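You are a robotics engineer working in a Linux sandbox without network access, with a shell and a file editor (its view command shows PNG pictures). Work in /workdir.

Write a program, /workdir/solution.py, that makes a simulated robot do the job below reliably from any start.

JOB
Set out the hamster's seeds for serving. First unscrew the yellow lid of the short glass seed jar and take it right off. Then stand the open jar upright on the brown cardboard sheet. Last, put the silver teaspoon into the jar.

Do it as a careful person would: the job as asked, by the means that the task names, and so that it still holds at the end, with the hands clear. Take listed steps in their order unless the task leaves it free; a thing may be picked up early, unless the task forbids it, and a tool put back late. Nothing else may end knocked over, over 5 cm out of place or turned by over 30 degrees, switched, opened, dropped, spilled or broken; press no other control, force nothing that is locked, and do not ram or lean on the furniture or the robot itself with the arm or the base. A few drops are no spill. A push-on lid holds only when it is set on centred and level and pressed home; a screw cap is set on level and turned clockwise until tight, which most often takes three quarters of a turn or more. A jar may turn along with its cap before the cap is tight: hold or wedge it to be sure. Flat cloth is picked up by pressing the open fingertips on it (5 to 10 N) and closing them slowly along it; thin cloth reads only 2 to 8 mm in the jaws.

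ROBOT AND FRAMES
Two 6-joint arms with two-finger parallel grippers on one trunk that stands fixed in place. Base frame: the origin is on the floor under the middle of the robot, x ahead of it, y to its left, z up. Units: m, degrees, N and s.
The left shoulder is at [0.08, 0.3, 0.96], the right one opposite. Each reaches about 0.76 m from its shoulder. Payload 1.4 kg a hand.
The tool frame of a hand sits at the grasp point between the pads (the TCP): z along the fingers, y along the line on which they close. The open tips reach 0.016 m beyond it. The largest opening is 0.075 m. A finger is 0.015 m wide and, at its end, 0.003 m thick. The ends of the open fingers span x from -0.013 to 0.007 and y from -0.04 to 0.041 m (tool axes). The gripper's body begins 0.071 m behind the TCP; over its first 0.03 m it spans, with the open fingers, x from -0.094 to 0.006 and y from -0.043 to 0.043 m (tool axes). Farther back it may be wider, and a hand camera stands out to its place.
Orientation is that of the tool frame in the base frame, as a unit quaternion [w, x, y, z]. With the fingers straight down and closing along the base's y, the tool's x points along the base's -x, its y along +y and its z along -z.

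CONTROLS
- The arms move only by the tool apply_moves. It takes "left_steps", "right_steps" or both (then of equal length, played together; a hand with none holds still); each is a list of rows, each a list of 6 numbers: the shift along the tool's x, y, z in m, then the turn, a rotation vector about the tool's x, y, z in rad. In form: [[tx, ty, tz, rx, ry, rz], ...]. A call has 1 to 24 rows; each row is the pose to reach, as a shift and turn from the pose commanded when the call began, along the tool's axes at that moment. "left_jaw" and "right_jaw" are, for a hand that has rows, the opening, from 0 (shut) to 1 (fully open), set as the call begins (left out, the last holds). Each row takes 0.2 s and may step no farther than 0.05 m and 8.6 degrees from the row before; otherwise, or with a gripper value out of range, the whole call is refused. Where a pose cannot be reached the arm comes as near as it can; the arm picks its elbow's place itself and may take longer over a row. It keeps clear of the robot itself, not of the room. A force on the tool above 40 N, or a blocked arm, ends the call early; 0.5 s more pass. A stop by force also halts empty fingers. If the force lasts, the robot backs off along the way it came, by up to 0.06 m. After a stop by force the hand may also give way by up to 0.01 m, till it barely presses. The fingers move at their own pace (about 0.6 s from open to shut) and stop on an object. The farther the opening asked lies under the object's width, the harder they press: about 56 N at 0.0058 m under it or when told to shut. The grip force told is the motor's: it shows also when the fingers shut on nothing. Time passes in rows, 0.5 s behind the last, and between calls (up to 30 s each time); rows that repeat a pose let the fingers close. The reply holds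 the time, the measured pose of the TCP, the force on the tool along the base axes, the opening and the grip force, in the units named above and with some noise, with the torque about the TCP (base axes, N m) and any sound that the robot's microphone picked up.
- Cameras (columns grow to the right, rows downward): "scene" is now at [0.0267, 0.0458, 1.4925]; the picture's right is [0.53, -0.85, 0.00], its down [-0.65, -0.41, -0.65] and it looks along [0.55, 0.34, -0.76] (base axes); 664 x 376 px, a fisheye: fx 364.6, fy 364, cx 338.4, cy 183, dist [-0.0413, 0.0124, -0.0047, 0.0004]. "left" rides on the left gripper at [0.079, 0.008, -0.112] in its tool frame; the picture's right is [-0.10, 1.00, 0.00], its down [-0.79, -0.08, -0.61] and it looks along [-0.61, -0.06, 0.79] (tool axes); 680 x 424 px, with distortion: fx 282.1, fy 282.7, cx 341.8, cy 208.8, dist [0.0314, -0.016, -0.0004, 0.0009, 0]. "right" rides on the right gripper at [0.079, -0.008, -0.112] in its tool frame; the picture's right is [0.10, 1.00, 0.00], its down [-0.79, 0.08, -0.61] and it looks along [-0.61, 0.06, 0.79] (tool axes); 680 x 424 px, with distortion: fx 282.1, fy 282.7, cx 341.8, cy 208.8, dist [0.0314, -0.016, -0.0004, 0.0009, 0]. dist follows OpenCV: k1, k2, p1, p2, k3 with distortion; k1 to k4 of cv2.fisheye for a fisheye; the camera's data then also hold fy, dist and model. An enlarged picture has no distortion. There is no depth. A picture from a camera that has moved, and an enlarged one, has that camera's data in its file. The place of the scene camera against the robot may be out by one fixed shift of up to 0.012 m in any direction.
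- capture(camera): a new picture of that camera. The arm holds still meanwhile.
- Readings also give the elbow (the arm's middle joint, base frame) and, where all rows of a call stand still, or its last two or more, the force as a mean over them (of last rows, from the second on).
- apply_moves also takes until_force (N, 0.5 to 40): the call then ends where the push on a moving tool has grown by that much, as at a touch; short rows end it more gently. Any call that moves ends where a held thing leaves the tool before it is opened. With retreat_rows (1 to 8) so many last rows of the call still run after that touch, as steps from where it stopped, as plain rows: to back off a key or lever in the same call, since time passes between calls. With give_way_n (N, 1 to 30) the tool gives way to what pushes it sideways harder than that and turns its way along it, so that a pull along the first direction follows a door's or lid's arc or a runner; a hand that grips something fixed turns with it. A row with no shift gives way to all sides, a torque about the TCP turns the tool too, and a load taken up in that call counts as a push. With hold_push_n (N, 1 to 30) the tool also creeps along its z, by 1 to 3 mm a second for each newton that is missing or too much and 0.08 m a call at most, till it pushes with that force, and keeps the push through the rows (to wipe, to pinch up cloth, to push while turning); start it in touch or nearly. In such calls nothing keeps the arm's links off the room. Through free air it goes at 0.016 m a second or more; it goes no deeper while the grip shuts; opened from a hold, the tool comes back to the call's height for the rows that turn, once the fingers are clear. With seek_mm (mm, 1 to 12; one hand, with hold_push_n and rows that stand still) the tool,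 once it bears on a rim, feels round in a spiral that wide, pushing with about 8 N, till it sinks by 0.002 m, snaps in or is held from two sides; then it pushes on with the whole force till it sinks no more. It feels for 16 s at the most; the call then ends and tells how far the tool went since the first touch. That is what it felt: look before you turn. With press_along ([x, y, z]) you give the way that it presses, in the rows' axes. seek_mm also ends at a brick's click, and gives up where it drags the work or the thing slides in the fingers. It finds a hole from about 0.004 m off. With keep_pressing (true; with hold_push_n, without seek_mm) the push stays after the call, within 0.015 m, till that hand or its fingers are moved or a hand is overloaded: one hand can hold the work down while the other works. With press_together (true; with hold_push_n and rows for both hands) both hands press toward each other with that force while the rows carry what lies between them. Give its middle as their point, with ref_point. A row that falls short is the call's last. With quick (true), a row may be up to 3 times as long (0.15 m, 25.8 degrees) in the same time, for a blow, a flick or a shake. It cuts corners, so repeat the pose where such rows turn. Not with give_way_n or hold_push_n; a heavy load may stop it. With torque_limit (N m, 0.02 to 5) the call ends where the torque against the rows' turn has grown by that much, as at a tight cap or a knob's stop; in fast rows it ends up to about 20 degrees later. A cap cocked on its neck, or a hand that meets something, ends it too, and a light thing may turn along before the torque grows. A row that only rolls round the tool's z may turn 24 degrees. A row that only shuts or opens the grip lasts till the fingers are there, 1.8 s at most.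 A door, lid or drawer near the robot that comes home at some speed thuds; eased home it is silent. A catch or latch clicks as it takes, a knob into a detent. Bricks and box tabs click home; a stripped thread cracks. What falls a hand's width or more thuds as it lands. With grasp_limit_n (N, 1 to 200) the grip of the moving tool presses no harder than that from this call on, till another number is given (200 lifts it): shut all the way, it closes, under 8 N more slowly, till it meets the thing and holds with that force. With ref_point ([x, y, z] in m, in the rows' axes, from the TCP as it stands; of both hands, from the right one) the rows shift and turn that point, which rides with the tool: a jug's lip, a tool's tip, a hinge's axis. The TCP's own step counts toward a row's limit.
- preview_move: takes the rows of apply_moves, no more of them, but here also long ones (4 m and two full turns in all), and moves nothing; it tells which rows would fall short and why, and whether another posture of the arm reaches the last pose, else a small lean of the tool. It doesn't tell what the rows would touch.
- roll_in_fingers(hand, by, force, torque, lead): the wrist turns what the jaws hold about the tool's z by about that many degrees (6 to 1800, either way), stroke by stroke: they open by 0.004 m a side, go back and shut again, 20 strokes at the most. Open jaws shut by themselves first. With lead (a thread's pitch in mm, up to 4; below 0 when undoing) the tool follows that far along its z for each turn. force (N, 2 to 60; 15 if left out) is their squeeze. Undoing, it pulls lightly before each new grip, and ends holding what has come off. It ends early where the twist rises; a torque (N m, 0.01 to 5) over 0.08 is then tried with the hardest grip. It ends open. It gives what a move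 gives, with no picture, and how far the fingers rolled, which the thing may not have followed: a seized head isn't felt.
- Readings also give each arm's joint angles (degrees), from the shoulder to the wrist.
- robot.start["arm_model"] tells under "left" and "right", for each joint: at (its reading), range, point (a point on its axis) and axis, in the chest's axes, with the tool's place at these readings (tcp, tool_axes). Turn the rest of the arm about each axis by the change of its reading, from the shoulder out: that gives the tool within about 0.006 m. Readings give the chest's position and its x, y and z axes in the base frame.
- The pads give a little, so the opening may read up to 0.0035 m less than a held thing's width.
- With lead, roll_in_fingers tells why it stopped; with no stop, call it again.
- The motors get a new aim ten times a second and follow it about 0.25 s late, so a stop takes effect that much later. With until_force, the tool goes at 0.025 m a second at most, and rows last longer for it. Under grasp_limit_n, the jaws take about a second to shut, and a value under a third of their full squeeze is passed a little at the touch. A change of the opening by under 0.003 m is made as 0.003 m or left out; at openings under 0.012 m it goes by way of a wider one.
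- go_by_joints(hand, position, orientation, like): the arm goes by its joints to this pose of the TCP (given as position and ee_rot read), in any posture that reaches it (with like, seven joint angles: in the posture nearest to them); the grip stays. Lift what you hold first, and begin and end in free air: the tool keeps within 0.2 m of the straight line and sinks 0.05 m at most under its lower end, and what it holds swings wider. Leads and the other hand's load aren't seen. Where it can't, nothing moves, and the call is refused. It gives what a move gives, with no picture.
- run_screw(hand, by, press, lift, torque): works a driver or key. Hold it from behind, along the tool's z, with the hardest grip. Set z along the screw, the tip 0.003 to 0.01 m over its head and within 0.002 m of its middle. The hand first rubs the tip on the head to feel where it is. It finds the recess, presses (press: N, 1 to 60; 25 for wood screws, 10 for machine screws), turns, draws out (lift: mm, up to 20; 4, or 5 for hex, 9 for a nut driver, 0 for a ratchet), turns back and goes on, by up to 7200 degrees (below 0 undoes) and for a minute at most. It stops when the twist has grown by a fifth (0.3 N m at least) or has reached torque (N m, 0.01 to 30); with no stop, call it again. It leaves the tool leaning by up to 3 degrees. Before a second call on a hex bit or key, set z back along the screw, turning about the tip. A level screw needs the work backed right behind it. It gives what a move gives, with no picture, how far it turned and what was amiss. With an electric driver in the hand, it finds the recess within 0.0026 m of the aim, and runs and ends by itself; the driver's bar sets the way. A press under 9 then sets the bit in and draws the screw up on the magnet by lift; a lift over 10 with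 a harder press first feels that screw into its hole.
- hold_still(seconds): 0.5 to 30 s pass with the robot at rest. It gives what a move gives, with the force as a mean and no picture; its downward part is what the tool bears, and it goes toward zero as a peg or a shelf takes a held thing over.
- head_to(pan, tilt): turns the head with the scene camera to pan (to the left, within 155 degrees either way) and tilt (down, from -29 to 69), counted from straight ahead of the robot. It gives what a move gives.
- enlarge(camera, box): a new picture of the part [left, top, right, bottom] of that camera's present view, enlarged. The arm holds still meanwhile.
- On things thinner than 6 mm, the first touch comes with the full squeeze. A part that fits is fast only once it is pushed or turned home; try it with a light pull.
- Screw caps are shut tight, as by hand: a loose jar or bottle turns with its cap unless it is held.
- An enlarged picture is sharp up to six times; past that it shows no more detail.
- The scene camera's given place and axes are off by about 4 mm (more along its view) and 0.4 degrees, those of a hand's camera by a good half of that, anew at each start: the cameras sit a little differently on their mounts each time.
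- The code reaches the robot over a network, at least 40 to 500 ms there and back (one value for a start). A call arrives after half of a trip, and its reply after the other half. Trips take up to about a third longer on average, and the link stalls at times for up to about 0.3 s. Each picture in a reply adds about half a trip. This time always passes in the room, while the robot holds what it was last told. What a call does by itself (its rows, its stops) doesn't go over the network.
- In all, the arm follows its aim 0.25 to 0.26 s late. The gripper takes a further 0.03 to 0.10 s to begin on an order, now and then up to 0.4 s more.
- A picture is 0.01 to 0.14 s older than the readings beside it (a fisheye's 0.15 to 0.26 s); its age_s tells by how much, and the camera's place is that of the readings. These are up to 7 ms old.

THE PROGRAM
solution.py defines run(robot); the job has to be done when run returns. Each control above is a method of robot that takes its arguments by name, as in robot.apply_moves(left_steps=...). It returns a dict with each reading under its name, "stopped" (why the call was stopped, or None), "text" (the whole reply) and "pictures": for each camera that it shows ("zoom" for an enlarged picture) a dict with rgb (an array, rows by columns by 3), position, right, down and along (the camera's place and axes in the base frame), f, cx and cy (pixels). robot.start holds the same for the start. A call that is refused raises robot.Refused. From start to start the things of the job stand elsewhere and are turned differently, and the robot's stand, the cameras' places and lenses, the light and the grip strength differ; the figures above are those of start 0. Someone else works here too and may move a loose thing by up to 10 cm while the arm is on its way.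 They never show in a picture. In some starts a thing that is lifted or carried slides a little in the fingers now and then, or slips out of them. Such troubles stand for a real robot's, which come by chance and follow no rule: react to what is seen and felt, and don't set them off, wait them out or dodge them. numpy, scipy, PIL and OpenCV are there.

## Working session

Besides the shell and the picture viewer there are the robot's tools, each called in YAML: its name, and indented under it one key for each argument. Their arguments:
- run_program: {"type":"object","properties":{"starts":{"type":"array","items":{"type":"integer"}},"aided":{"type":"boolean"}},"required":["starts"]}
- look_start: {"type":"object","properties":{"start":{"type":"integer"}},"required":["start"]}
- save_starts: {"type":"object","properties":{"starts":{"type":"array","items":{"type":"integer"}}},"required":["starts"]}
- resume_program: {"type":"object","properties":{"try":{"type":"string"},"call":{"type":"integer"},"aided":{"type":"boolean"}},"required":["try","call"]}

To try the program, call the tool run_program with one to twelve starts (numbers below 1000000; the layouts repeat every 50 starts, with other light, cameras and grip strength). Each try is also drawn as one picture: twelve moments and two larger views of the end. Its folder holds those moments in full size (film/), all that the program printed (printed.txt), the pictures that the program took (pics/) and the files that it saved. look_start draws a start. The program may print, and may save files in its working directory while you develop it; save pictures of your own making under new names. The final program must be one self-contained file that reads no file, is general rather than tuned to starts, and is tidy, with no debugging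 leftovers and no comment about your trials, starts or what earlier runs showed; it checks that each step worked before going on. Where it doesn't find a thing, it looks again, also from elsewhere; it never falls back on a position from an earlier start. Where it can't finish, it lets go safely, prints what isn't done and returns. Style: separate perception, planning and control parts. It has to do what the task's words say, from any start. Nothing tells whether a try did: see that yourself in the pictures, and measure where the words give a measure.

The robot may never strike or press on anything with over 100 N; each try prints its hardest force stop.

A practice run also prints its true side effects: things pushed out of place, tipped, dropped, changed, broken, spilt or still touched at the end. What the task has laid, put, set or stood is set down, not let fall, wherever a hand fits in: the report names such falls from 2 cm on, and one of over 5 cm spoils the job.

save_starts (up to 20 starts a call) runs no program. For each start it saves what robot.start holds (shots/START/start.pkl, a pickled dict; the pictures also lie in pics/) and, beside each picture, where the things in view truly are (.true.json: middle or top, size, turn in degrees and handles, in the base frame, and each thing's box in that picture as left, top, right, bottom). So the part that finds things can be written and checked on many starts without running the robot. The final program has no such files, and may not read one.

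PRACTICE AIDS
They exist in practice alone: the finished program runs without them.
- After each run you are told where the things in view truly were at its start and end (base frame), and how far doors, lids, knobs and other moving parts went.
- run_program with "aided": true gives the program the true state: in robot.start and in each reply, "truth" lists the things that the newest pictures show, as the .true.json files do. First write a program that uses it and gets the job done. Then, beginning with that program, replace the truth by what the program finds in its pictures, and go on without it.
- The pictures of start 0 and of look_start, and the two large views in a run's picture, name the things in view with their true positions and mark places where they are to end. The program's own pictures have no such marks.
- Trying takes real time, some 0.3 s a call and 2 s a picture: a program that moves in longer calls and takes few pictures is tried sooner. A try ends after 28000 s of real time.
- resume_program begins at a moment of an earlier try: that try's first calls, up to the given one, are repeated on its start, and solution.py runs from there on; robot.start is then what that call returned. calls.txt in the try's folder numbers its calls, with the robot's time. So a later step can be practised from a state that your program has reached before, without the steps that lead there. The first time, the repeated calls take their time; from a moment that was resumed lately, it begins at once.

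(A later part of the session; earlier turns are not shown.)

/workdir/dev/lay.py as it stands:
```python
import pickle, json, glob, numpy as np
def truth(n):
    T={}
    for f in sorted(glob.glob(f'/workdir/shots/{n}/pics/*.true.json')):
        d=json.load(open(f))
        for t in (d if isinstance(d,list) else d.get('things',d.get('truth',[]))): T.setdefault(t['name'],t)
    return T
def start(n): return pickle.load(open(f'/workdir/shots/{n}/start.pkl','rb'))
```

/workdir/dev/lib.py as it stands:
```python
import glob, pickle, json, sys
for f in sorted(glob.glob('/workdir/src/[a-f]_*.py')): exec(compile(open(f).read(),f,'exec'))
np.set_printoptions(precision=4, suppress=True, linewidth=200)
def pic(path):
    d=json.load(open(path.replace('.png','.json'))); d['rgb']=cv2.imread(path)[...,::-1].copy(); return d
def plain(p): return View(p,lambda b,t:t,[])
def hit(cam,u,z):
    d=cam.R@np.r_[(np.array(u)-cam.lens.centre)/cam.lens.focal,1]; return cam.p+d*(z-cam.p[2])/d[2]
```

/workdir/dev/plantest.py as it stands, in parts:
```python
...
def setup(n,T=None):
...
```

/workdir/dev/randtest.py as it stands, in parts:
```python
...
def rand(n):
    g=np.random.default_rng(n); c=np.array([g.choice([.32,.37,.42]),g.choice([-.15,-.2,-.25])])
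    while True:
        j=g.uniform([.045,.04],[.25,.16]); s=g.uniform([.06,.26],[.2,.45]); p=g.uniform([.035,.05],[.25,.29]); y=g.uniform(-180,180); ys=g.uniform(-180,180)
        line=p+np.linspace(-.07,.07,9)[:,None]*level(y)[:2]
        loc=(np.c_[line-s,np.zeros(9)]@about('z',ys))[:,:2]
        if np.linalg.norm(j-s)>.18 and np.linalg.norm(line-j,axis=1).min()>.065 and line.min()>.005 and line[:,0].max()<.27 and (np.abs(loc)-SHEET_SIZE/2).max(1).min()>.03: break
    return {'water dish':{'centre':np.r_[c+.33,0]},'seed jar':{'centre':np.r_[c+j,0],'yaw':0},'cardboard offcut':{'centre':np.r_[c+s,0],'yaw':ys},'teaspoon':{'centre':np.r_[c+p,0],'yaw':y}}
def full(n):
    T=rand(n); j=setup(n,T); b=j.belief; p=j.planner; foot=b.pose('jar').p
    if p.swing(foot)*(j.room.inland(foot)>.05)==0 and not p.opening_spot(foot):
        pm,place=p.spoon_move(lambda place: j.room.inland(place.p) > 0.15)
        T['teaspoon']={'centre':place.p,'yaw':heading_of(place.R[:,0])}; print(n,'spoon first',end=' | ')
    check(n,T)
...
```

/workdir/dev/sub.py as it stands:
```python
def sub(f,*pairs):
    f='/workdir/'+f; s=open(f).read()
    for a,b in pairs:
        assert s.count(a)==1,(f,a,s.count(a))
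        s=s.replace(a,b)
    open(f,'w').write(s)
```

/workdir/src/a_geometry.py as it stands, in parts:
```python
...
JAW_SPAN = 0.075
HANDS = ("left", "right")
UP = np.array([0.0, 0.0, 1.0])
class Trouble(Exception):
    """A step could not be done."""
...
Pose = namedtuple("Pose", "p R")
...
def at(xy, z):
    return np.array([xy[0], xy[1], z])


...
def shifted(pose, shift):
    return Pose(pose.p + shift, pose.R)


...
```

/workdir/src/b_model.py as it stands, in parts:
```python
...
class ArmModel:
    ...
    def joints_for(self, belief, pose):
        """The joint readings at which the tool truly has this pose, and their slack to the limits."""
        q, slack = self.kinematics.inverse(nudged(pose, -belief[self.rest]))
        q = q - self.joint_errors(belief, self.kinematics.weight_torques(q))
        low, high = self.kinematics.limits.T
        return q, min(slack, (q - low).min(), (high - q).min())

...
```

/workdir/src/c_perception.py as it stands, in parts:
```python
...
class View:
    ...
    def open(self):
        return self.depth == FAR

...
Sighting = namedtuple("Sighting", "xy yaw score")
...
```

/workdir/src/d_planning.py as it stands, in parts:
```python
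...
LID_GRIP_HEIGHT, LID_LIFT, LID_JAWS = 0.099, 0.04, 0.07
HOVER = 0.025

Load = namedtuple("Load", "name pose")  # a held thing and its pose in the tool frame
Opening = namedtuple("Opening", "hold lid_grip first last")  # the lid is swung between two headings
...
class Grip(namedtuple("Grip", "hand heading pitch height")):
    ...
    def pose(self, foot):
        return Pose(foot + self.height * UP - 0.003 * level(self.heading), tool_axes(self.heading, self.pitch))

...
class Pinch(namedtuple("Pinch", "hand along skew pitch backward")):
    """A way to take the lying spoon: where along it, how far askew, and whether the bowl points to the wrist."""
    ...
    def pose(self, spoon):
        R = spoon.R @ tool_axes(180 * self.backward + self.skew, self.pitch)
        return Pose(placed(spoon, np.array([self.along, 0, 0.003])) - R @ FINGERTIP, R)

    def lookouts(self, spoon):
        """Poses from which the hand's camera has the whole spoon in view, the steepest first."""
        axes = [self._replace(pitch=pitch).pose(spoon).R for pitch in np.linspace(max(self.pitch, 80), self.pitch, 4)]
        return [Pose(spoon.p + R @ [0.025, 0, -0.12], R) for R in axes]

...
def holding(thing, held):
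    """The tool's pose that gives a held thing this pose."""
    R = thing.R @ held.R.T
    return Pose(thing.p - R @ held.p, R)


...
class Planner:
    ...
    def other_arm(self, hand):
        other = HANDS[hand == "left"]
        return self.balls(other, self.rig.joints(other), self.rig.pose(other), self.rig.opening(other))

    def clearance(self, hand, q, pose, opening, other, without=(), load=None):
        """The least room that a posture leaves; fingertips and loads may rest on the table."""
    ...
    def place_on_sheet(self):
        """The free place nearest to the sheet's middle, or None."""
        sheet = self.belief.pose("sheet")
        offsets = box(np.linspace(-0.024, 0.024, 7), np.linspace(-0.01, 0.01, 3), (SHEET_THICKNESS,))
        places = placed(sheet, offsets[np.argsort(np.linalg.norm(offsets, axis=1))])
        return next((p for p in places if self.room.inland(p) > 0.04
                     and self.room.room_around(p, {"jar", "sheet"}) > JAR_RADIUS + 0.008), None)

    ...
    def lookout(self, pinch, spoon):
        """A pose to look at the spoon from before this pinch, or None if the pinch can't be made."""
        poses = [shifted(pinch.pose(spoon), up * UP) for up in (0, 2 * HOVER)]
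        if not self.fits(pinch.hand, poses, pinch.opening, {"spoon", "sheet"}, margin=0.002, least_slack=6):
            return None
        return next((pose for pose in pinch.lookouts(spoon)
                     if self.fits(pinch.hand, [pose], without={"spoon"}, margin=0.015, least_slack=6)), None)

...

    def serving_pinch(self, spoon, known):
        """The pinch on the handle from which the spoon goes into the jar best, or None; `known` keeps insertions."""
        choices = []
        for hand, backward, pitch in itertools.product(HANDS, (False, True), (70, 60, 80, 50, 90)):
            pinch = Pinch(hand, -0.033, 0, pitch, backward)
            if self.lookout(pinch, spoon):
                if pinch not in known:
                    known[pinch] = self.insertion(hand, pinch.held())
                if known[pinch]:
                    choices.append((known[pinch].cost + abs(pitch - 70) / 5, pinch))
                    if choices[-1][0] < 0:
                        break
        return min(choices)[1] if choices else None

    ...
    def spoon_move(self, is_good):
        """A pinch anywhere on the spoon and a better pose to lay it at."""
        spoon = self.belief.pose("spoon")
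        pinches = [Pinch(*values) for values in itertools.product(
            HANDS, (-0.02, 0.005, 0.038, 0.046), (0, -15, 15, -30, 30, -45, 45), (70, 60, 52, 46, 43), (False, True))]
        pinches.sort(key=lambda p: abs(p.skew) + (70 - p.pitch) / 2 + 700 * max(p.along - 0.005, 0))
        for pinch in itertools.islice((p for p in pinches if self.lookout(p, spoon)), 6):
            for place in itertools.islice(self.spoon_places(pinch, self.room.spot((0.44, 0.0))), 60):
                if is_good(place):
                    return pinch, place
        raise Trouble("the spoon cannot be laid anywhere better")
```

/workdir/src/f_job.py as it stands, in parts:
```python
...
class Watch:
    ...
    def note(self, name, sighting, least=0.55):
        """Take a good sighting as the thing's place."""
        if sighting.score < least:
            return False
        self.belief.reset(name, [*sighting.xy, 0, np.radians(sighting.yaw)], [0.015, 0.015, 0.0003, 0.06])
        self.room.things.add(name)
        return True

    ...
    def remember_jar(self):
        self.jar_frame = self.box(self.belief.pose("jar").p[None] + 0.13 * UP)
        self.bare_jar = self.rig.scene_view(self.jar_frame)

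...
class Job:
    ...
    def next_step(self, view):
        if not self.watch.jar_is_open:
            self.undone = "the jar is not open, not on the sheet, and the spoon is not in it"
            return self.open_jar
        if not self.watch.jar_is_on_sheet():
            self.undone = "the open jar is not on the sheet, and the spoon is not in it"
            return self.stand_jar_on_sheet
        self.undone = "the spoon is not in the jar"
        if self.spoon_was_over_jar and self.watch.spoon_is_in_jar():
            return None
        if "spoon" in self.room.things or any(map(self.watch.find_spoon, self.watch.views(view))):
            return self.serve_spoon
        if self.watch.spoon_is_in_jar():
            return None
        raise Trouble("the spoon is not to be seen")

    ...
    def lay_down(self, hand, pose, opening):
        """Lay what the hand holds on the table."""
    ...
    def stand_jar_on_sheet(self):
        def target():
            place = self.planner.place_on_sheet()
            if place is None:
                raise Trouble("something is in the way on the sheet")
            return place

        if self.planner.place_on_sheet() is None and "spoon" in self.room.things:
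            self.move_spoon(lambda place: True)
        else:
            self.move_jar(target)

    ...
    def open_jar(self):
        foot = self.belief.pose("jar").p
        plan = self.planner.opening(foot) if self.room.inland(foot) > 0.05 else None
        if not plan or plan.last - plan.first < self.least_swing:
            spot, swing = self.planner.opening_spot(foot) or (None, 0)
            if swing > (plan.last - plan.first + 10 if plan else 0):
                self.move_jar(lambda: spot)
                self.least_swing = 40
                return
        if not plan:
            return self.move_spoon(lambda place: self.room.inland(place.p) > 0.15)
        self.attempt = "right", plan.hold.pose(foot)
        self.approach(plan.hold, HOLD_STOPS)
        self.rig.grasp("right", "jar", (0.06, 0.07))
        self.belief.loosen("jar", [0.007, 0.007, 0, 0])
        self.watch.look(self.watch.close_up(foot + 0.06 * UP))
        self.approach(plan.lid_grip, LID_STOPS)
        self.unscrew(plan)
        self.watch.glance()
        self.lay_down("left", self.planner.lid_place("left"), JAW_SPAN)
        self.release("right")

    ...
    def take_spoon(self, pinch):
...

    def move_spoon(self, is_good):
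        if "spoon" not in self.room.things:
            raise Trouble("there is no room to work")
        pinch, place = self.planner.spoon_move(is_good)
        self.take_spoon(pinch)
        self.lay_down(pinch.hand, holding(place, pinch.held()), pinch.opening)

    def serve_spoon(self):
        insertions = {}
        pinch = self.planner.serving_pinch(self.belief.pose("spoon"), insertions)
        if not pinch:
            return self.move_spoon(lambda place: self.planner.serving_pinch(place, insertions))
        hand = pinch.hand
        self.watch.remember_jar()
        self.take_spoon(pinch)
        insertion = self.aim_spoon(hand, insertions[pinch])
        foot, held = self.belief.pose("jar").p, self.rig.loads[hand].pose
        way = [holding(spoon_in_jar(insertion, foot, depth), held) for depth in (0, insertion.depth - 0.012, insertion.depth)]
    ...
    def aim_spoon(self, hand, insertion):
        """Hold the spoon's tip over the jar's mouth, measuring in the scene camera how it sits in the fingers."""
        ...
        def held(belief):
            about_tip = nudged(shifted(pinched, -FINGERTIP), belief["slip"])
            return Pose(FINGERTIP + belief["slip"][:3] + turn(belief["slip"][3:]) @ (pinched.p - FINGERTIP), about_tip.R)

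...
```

```bash
cd /workdir && cat dev/plantest.py | head -70; cat dev/sub.py
```

```text
exec(open('/workdir/dev/lib.py').read()); import time; sys.path.insert(0,'/workdir/dev')
from lay import truth,start
class R_:
    Refused=KeyError
def setup(n,T=None):
    r=R_(); r.start=dict(start(n%30)); j=Job(r); b=j.belief; T=T or truth(n)
    d=np.array(T['water dish']['centre'][:2])
    b.reset('table',[*(d-.33),.75,0],np.zeros(4))
    for k,m in(('jar','seed jar'),('sheet','cardboard offcut'),('spoon','teaspoon')): j.watch.note(k,Sighting(T[m]['centre'][:2],T[m]['yaw'],1))
    xs,ys=np.meshgrid(*(np.arange(a,c,.01) for a,c in WORK_AREA.T)); H=np.zeros(xs.shape)
    H[(xs>d[0]-.035)&(ys>d[1]+.055)]=.25; H[np.hypot(xs-d[0]-.01,ys-d[1])<.045]=.06; H[(abs(xs-d[0]-.015)<.065)&(abs(ys-d[1]+.11)<.04)]=.1
    j.room.map_clutter(H)
    for h in HANDS:
        K=j.rig.arms[h].kinematics; q=K.inverse(PARKED[h])[0]; a=np.zeros(7); a[K.real]=q; P=K.forward(q)
        r.start[h+'_joint angles']=a; r.start[h+'_position']=P.p; r.start[h+'_ee_rot']=np.roll(Rotation.from_matrix(P.R).as_quat(),1)
    j.rig.scene_place=np.array([.031,.007,1.482])
    return j
def check(n,T=None):
    j=setup(n,T); b=j.belief; p=j.planner; t0=time.time(); foot=b.pose('jar').p; out=f'{n} '
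    plan=p.opening(foot) if j.room.inland(foot)>.05 else None
    if not plan or plan.last-plan.first<55:
        sp=p.opening_spot(foot)
        if not sp: print(out,'NO SPOT'); return
        g=p.jar_grip(foot,sp[0]); way,_=p.carry(g,foot,sp[0]); out+=f"fetch {g.hand[0]}{g.pitch} to {np.round(sp[0][:2]-b['table'][:2],3)} z{way[3].p[2]-.805:.3f} "
        foot=sp[0]; j.watch.note('jar',Sighting(foot[:2],0,1)); plan=p.opening(foot)
    out+=f"hold {plan.hold.heading} p{plan.lid_grip.pitch} {plan.first:.0f}..{plan.last:.0f} t{time.time()-t0:.0f} "; t0=time.time()
    j.rig.loads['left']=Load('lid',relative(plan.lid_grip.pose(foot),Pose(foot+LID_BOTTOM*UP,np.eye(3))))
    L=p.lid_place('left'); j.rig.loads.clear(); j.watch.note('lid',Sighting(L.p[:2],0,1)); out+=f"lid{np.round(L.p[:2]-foot[:2],2)} "
    e=p.place_on_sheet(); g=p.jar_grip(foot,e); way,l=p.carry(g,foot,e); out+=f"carry {g.hand[0]}{g.pitch} z{way[3].p[2]-.809:.3f} t{time.time()-t0:.0f} "; t0=time.time()
    j.watch.note('jar',Sighting(e[:2],0,1)); b.x[b.index['jar'][2]]=.004
    kn={}; pi=p.serving_pinch(b.pose('spoon'),kn)
    if not pi:
        pm,place=p.spoon_move(lambda s:p.serving_pinch(s,kn)); pi=p.serving_pinch(place,kn); out+=f"MOVE {tuple(pm)} {np.round(place.p[:2],2)} "
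    print(out+f"{pi.hand[0]}{pi.pitch}{'b' if pi.backward else 'f'} cost{kn[pi].cost:.0f} t{time.time()-t0:.0f}",flush=True)
if __name__=='__main__':
    for n in map(int,sys.argv[1:]):
        try: check(n)
        except Trouble as e: print(n,'TROUBLE',e)
def sub(f,*pairs):
    f='/workdir/'+f; s=open(f).read()
    for a,b in pairs:
        assert s.count(a)==1,(f,a,s.count(a))
        s=s.replace(a,b)
    open(f,'w').write(s)
```

```bash
cd /workdir && cat dev/dbg.py | head -120; cat dev/build.sh
```

```text
# ---- development hooks
import time as _time, traceback as _tb
np.set_printoptions(precision=4, suppress=True, linewidth=200)
_LOG=open('log.txt','w'); _N=[0]; _T={}; _J=[None]
_KEY={'jar':'seed jar','lid':'seed jar lid','sheet':'cardboard offcut','spoon':'teaspoon'}
_WATCH=['jar','lid']
def log(*a): print(*a,file=_LOG,flush=True)
def mm(v): return '['+' '.join(f'{x*1000:.0f}' for x in v)+']'
def draw(view,b,outs,tag=''):
    im=np.clip(view.rgb*220,0,255).astype(np.uint8); cam=view.camera(b)
    e=cv2.morphologyEx((view.open<.5).astype(np.uint8),cv2.MORPH_GRADIENT,np.ones((2,2),np.uint8))>0; im[e]=(0,160,0)
    for o in outs:
        for u in o.trace(b,cam)[1]: cv2.circle(im,tuple(int(round(v)) for v in np.clip(u,-9,2000)),1,(255,0,0),-1)
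    cv2.imwrite(f'v{_N[0]:03d}_{tag}.jpg',im[...,::-1])
_call=Rig.call
_STD=('time_s','left_','right_','chest','head pan')
def _logged(self,name,**k):
    _N[0]+=1
    r=_call(self,name,**k)
    for t in r.get('truth',[]): _T[t['name']]=t
    h='left' if ('left_steps' in k or k.get('hand')=='left') else 'right'
    o={a:(len(v) if a.endswith('steps') else v) for a,v in k.items()}
    if 'left_position' in r:
        extra=[l[:150] for l in r['text'].split('\n') if not l.startswith(_STD) and 'joints allow' not in l and 'stops so far' not in l]
        tr=' '.join(f"{n}{mm(t['centre'])}y{t['yaw']:.0f}t{t['tilt']}" for n in _WATCH for t in r.get('truth',[]) if t['name']==_KEY[n] and 'yaw' in t)
        o=' '.join(f"{a.replace('_steps','').replace('grasp_limit_n','gl').replace('left','L').replace('right','R')}={v if not isinstance(v,float) else round(v,2)}" for a,v in o.items())
        P=self.pose(h)
        log(f" #{_N[0]} {r['time_s']:.0f}s{name.replace('apply_moves','')} {o} p{mm(P.p)} d{mm(P.p-self.reading(h).p)} h{heading_of(np.cross(P.R[:,1],UP)):.0f} F{np.round(r[h+'_contact_force']).astype(int).tolist()} T{r[h+'_torque'][2]} w{r[h+'_grip_width']*1000:.1f}".replace(', ',' '),tr,r['stopped'] or '',extra or '')
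    return r
Rig.call=_logged
def _err(b,name):
    t=_T.get(_KEY[name])
    return f"{name}{mm(b[name][:2])}"+(f" err{mm(b[name][:2]-t['centre'][:2])}" if t else '')
_look=Watch.look
def _look2(self,view):
    outs=[o for name,o in self.outlines.items() if name in self.room.things]+self.edges
    g,s,sh=fit_outlines(self.belief,view,outs)
    r=_look(self,view)
    draw(view,self.belief,outs,view.names[0].split()[0])
    log(f"look#{_N[0]} {view.names[0].split()[0]} s{s:.1f}",' '.join(f'{o.name}{v:.2f}' for o,v in sh.items()),_err(self.belief,'jar') if 'jar' in self.belief else '',(f"lean{np.degrees(np.linalg.norm(self.belief['lean'])):.0f}" if self.belief['lean'].any() else ''),'' if all(r.values()) else r)
    return r
Watch.look=_look2
_note=Watch.note
def _note2(self,name,s,*a):
    t=_T.get(_KEY.get(name))
    log(f"note {name} {mm(s.xy)} y{s.yaw:.0f} score {s.score:.2f}",f"err{mm(s.xy-t['centre'][:2])} y{t['yaw']:.0f}" if t and 'yaw' in t else '')
    return _note(self,name,s,*a)
Watch.note=_note2
_ms=Watch.measure_spoon
def _ms2(self,view,reach,least):
    P=lambda: {h:self.rig.pose(h).p for h in HANDS}; a=P(); s0=self.belief['spoon'].copy()
    r=_ms(self,view,reach,least); c=P(); h=view.names[0].split()[0]
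    im=np.clip(view.rgb*220,0,255).astype(np.uint8)
    for part in SHAPES['spoon']:
        for u in view.camera(self.belief).project(placed(self.belief.pose('spoon'),part)): cv2.circle(im,tuple(int(round(v)) for v in np.clip(u,-9,2000)),1,(255,0,0),-1)
    cv2.imwrite(f'v{_N[0]:03d}_{h}.jpg',im[...,::-1])
    log(f"spoon#{_N[0]} {h} score {r:.2f}",_err(self.belief,'spoon'),f"y{np.degrees(self.belief['spoon'][3]):.0f} moved{mm(self.belief['spoon'][:2]-s0[:2])}",f"hand{mm(c[h]-a[h])}" if h in a else '')
    return r
Watch.measure_spoon=_ms2
def _trace(cls,name,watch=None,result=False):
    f=getattr(cls,name)
    def g(*a,**k):
        if watch: _WATCH[:]=watch
        if not result: log('==',name,*[tuple(np.round(x,3) if isinstance(x,float) else x for x in v) for v in a[1:] if isinstance(v,(Grip,Pinch))])
        try: r=f(*a,**k)
        except Trouble as e: log('!!',name,e); raise
        if result: log('->',name,r)
        return r
    setattr(cls,name,g)
for _n,_w in(('withdraw',None),('approach',None),('move_jar',['jar']),('open_jar',['jar','lid']),('unscrew',None),('lay_down',None),('take_spoon',['spoon']),('move_spoon',None),('serve_spoon',None),('aim_spoon',['jar','spoon']),('release',None)):
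    _trace(Job,_n,_w)
_trace(Watch,'survey'); _trace(Watch,'glance',result=True); _trace(Rig,'lower',result=True)
_op=Planner.opening
def _op2(self,foot):
    r=_op(self,foot); log('   plan at',mm(foot[:2]),'inland',mm(within(self.belief.pose('table'),foot)[:2]),r and (r.hold.heading,r.lid_grip.pitch,int(r.first),int(r.last))); return r
Planner.opening=_op2
def _res(name):
    f=globals()[name]
    def g(*a,**k):
        r=f(*a,**k); log('->',name,r); return r
    globals()[name]=g
for _n in('sight_spoon_aloft','handle_over_jar','slide_of_jar'): _res(_n)
Job.ROUNDS=16
_run=run
def run(robot):
    for t in robot.start.get('truth',[]): _T[t['name']]=t
    try: _run(robot)
    except Exception: log(_tb.format_exc()); raise
cd /workdir; cat src/[a-f]_*.py > solution.py; if [ "$1" != final ]; then cat dev/dbg.py >> solution.py; fi; python3 -m py_compile solution.py
```

```bash
cd /workdir && python3 - <<'E'
exec(open('dev/sub.py').read())
sub('src/d_planning.py',
("HOVER = 0.025\n","HOVER = 0.025\nHANDLE_PINCHES = (-0.033, -0.039, -0.045)  # places along the spoon, the surest first\n"),
('''    def serving_pinch(self, spoon, known):
        """The pinch on the handle from which the spoon goes into the jar best, or None; `known` keeps insertions."""''',
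'''    def serving_pinch(self, spoon, along, known):
        """The pinch on the handle from which the spoon goes into the jar best, or None; `known` keeps insertions."""'''),
("Pinch(hand, -0.033, 0, pitch, backward)","Pinch(hand, along, 0, pitch, backward)"),
('''        """A pinch anywhere on the spoon and a better pose to lay it at."""
        spoon = self.belief.pose("spoon")
''','''        """A pinch anywhere on the spoon and a good pose to lay it at, or None."""
        if "spoon" not in self.room.things:
            return None
        spoon = self.belief.pose("spoon")
'''),
('''        raise Trouble("the spoon cannot be laid anywhere better")''','''        return None'''),
)
sub('src/f_job.py',
('''            self.move_spoon(lambda place: True)
''','''            self.clear_spoon_away()
'''),
('''            return self.move_spoon(lambda place: self.room.inland(place.p) > 0.15)
''','''            return self.clear_spoon_away()
'''),
('''    def move_spoon(self, is_good):
        if "spoon" not in self.room.things:
            raise Trouble("there is no room to work")
        pinch, place = self.planner.spoon_move(is_good)
        self.take_spoon(pinch)
        self.lay_down(pinch.hand, holding(place, pinch.held()), pinch.opening)

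    def serve_spoon(self):
        insertions = {}
        pinch = self.planner.serving_pinch(self.belief.pose("spoon"), insertions)
        if not pinch:
            return self.move_spoon(lambda place: self.planner.serving_pinch(place, insertions))
        hand = pinch.hand
        self.watch.remember_jar()
        self.take_spoon(pinch)
        insertion = self.aim_spoon(hand, insertions[pinch])
''','''    def move_spoon(self, pinch, place):
        self.take_spoon(pinch)
        self.lay_down(pinch.hand, holding(place, pinch.held()), pinch.opening)

    def clear_spoon_away(self):
        """Lay the spoon somewhere else, far from the table's edges if it can be, to make room for the jar."""
        for inland in (0.15, 0.11, 0.07):
            move = self.planner.spoon_move(lambda place: self.room.inland(place.p) > inland
                                           and np.linalg.norm(place.p - self.belief.pose("spoon").p) > 0.06)
            if move:
                return self.move_spoon(*move)
        raise Trouble("there is no room to work")

    def serve_spoon(self):
        """Put the spoon into the jar, or first lay it where that can be done from."""
        insertions = {}
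        for along in HANDLE_PINCHES:
            pinch = self.planner.serving_pinch(self.belief.pose("spoon"), along, insertions)
            if pinch:
                return self.insert_spoon(pinch, insertions[pinch])
            move = self.planner.spoon_move(lambda place: self.planner.serving_pinch(place, along, insertions))
            if move:
                return self.move_spoon(*move)
        raise Trouble("no hand can bring the spoon into the jar")

    def insert_spoon(self, pinch, insertion):
        hand = pinch.hand
        self.watch.remember_jar()
        self.take_spoon(pinch)
        insertion = self.aim_spoon(hand, insertion)
'''))
sub('dev/plantest.py',
('''    kn={}; pi=p.serving_pinch(b.pose('spoon'),kn)
    if not pi:
        pm,place=p.spoon_move(lambda s:p.serving_pinch(s,kn)); pi=p.serving_pinch(place,kn); out+=f"MOVE {tuple(pm)} {np.round(place.p[:2],2)} "
''','''    kn={}
    for along in HANDLE_PINCHES:
        pi=p.serving_pinch(b.pose('spoon'),along,kn)
        if pi: break
        mv=p.spoon_move(lambda s:p.serving_pinch(s,along,kn))
        if mv:
            pm,place=mv; pi=p.serving_pinch(place,along,kn); out+=f"MOVE {tuple(pm)} {np.round(place.p[:2],2)} "; break
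    else: raise Trouble('no serving')
    out+=f'a{along} '
'''))
sub('dev/randtest.py',
('''        pm,place=p.spoon_move(lambda place: j.room.inland(place.p) > 0.15)
''','''        for inl in (.15,.11,.07):
            mv=p.spoon_move(lambda place: j.room.inland(place.p) > inl and np.linalg.norm(place.p - b.pose("spoon").p) > 0.06)
            if mv: break
        pm,place=mv
'''))
sub('dev/dbg.py',("('serve_spoon',None)","('insert_spoon',None)"))
E
sh dev/build.sh; time python3 dev/randtest.py 2 5 66 | cut -c1-300
```

```text
2 spoon first | 2 fetch r35 to [0.09  0.065] z0.012 hold 88 p30 -100..-30 t1 lid[0.1  0.04] carry l35 z0.026 t0 MOVE ('left', -0.02, 0, 70, True) [0.49 0.03] a-0.033 l60f cost-1 t4
5 fetch r35 to [0.09  0.065] z0.012 hold 72 p22 -90..-50 t3 lid[0.13 0.29] carry r35 z0.026 t0 a-0.039 r70b cost9 t9
66 TROUBLE Trouble('no serving') [ 0.42 -0.25] [0.144 0.132] [0.117 0.347] [0.239 0.268] -74
real	0m34.062s
user	0m33.768s
sys	0m0.106s
```

```bash
cd /workdir && cat > /tmp/t66.py <<'E'
exec(open('/workdir/dev/randtest.py').read().split("if __name__")[0])
n=66; T=rand(n); j=setup(n,T); b=j.belief; p=j.planner
e=p.place_on_sheet(); j.watch.note('jar',Sighting(e[:2],0,1))
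spoon=b.pose('spoon'); print(spoon.p, e)
import collections
c=collections.Counter()
for v in itertools.product(HANDS, (-0.02, 0.005, 0.038, 0.046), (0, -15, 15, -30, 30, -45, 45), (70, 60, 52, 46, 43), (False, True)):
    pi=Pinch(*v); arm=j.rig.arms[pi.hand]
    poses=[shifted(pi.pose(spoon), up*UP) for up in (0,2*HOVER)]
    sl=min(arm.joints_for(b,x)[1] for x in poses)
    if sl<6: c['reach']+=1; continue
    cl=min(p.clearance(pi.hand,arm.joints_for(b,x)[0],x,pi.opening,p.other_arm(pi.hand),{'spoon','sheet'}) for x in poses)
    lo=p.lookout(pi,spoon)
    print(v,round(sl),round(cl,4),lo is not None)
print(c)
E
python3 /tmp/t66.py | head -70
```

```text
Traceback (most recent call last):
  File "/tmp/t66.py", line 1, in <module>
    exec(open('/workdir/dev/randtest.py').read().split("if __name__")[0])
    ~~~~^^^^^^^^^^^^^^^^^^^^^^^^^^^^^^^^^^^^^^^^^^^^^^^^^^^^^^^^^^^^^^^^^
  File "<string>", line 1
    exec(open('/workdir/dev/plantest.py').read().split("
                                                       ^
SyntaxError: unterminated string literal (detected at line 1)
```

```bash
cd /workdir && sed -i '1s/.*/exec(open("\/workdir\/dev\/randtest.py").read().split("\\nif __name__==")[0])/' /tmp/t66.py && python3 /tmp/t66.py | head -70
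```

```text
[0.6591 0.0176 0.75  ] [0.5367 0.0973 0.754 ]
('left', -0.02, 15, 43, False) 17 0.007 False
('left', -0.02, 30, 46, False) 25 -0.0135 False
('left', -0.02, 30, 43, False) 33 -0.0127 False
('left', -0.02, 45, 52, False) 8 -0.0448 False
('left', -0.02, 45, 46, False) 31 -0.0405 False
('left', -0.02, 45, 43, False) 38 -0.0426 False
('left', 0.005, 30, 46, False) 10 -0.0307 False
('left', 0.005, 30, 43, False) 22 -0.0308 False
('left', 0.005, 45, 46, False) 19 -0.0397 False
('left', 0.005, 45, 43, False) 28 -0.0399 False
Counter({'reach': 550})
```

```bash
cd /workdir && cat >> /tmp/t66.py <<'E'
pi=Pinch('left', -0.02, 15, 43, False); arm=j.rig.arms['left']
for x in pi.lookouts(spoon)+[Pose(spoon.p+pi.pose(spoon).R@[a,0,-d],pi.pose(spoon).R) for a in (0.025,0.01,0) for d in (.1,.12,.15)]:
    q,sl=arm.joints_for(b,x); print(np.round(x.p,3),round(sl),round(p.clearance('left',q,x,JAW_SPAN,p.other_arm('left'),{'spoon'}),4))
E
python3 /tmp/t66.py | tail -13
```

```text
[0.635 0.056 0.864] -831 0.0451
[0.623 0.076 0.851] -330 0.0225
[0.613 0.093 0.834] 19 -0.0002
[0.605 0.107 0.814] 51 -0.0204
[0.612 0.095 0.8  ] 47 -0.0244
[0.605 0.107 0.814] 51 -0.0204
[0.593 0.126 0.834] 55 -0.0163
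[0.617 0.086 0.811] 43 -0.0135
[0.61  0.098 0.825] 47 -0.0094
[0.598 0.117 0.845] 52 -0.0075
[0.621 0.08  0.818] 40 -0.0062
[0.613 0.092 0.832] 44 -0.0021
[0.602 0.111 0.852] 49 -0.0024
```

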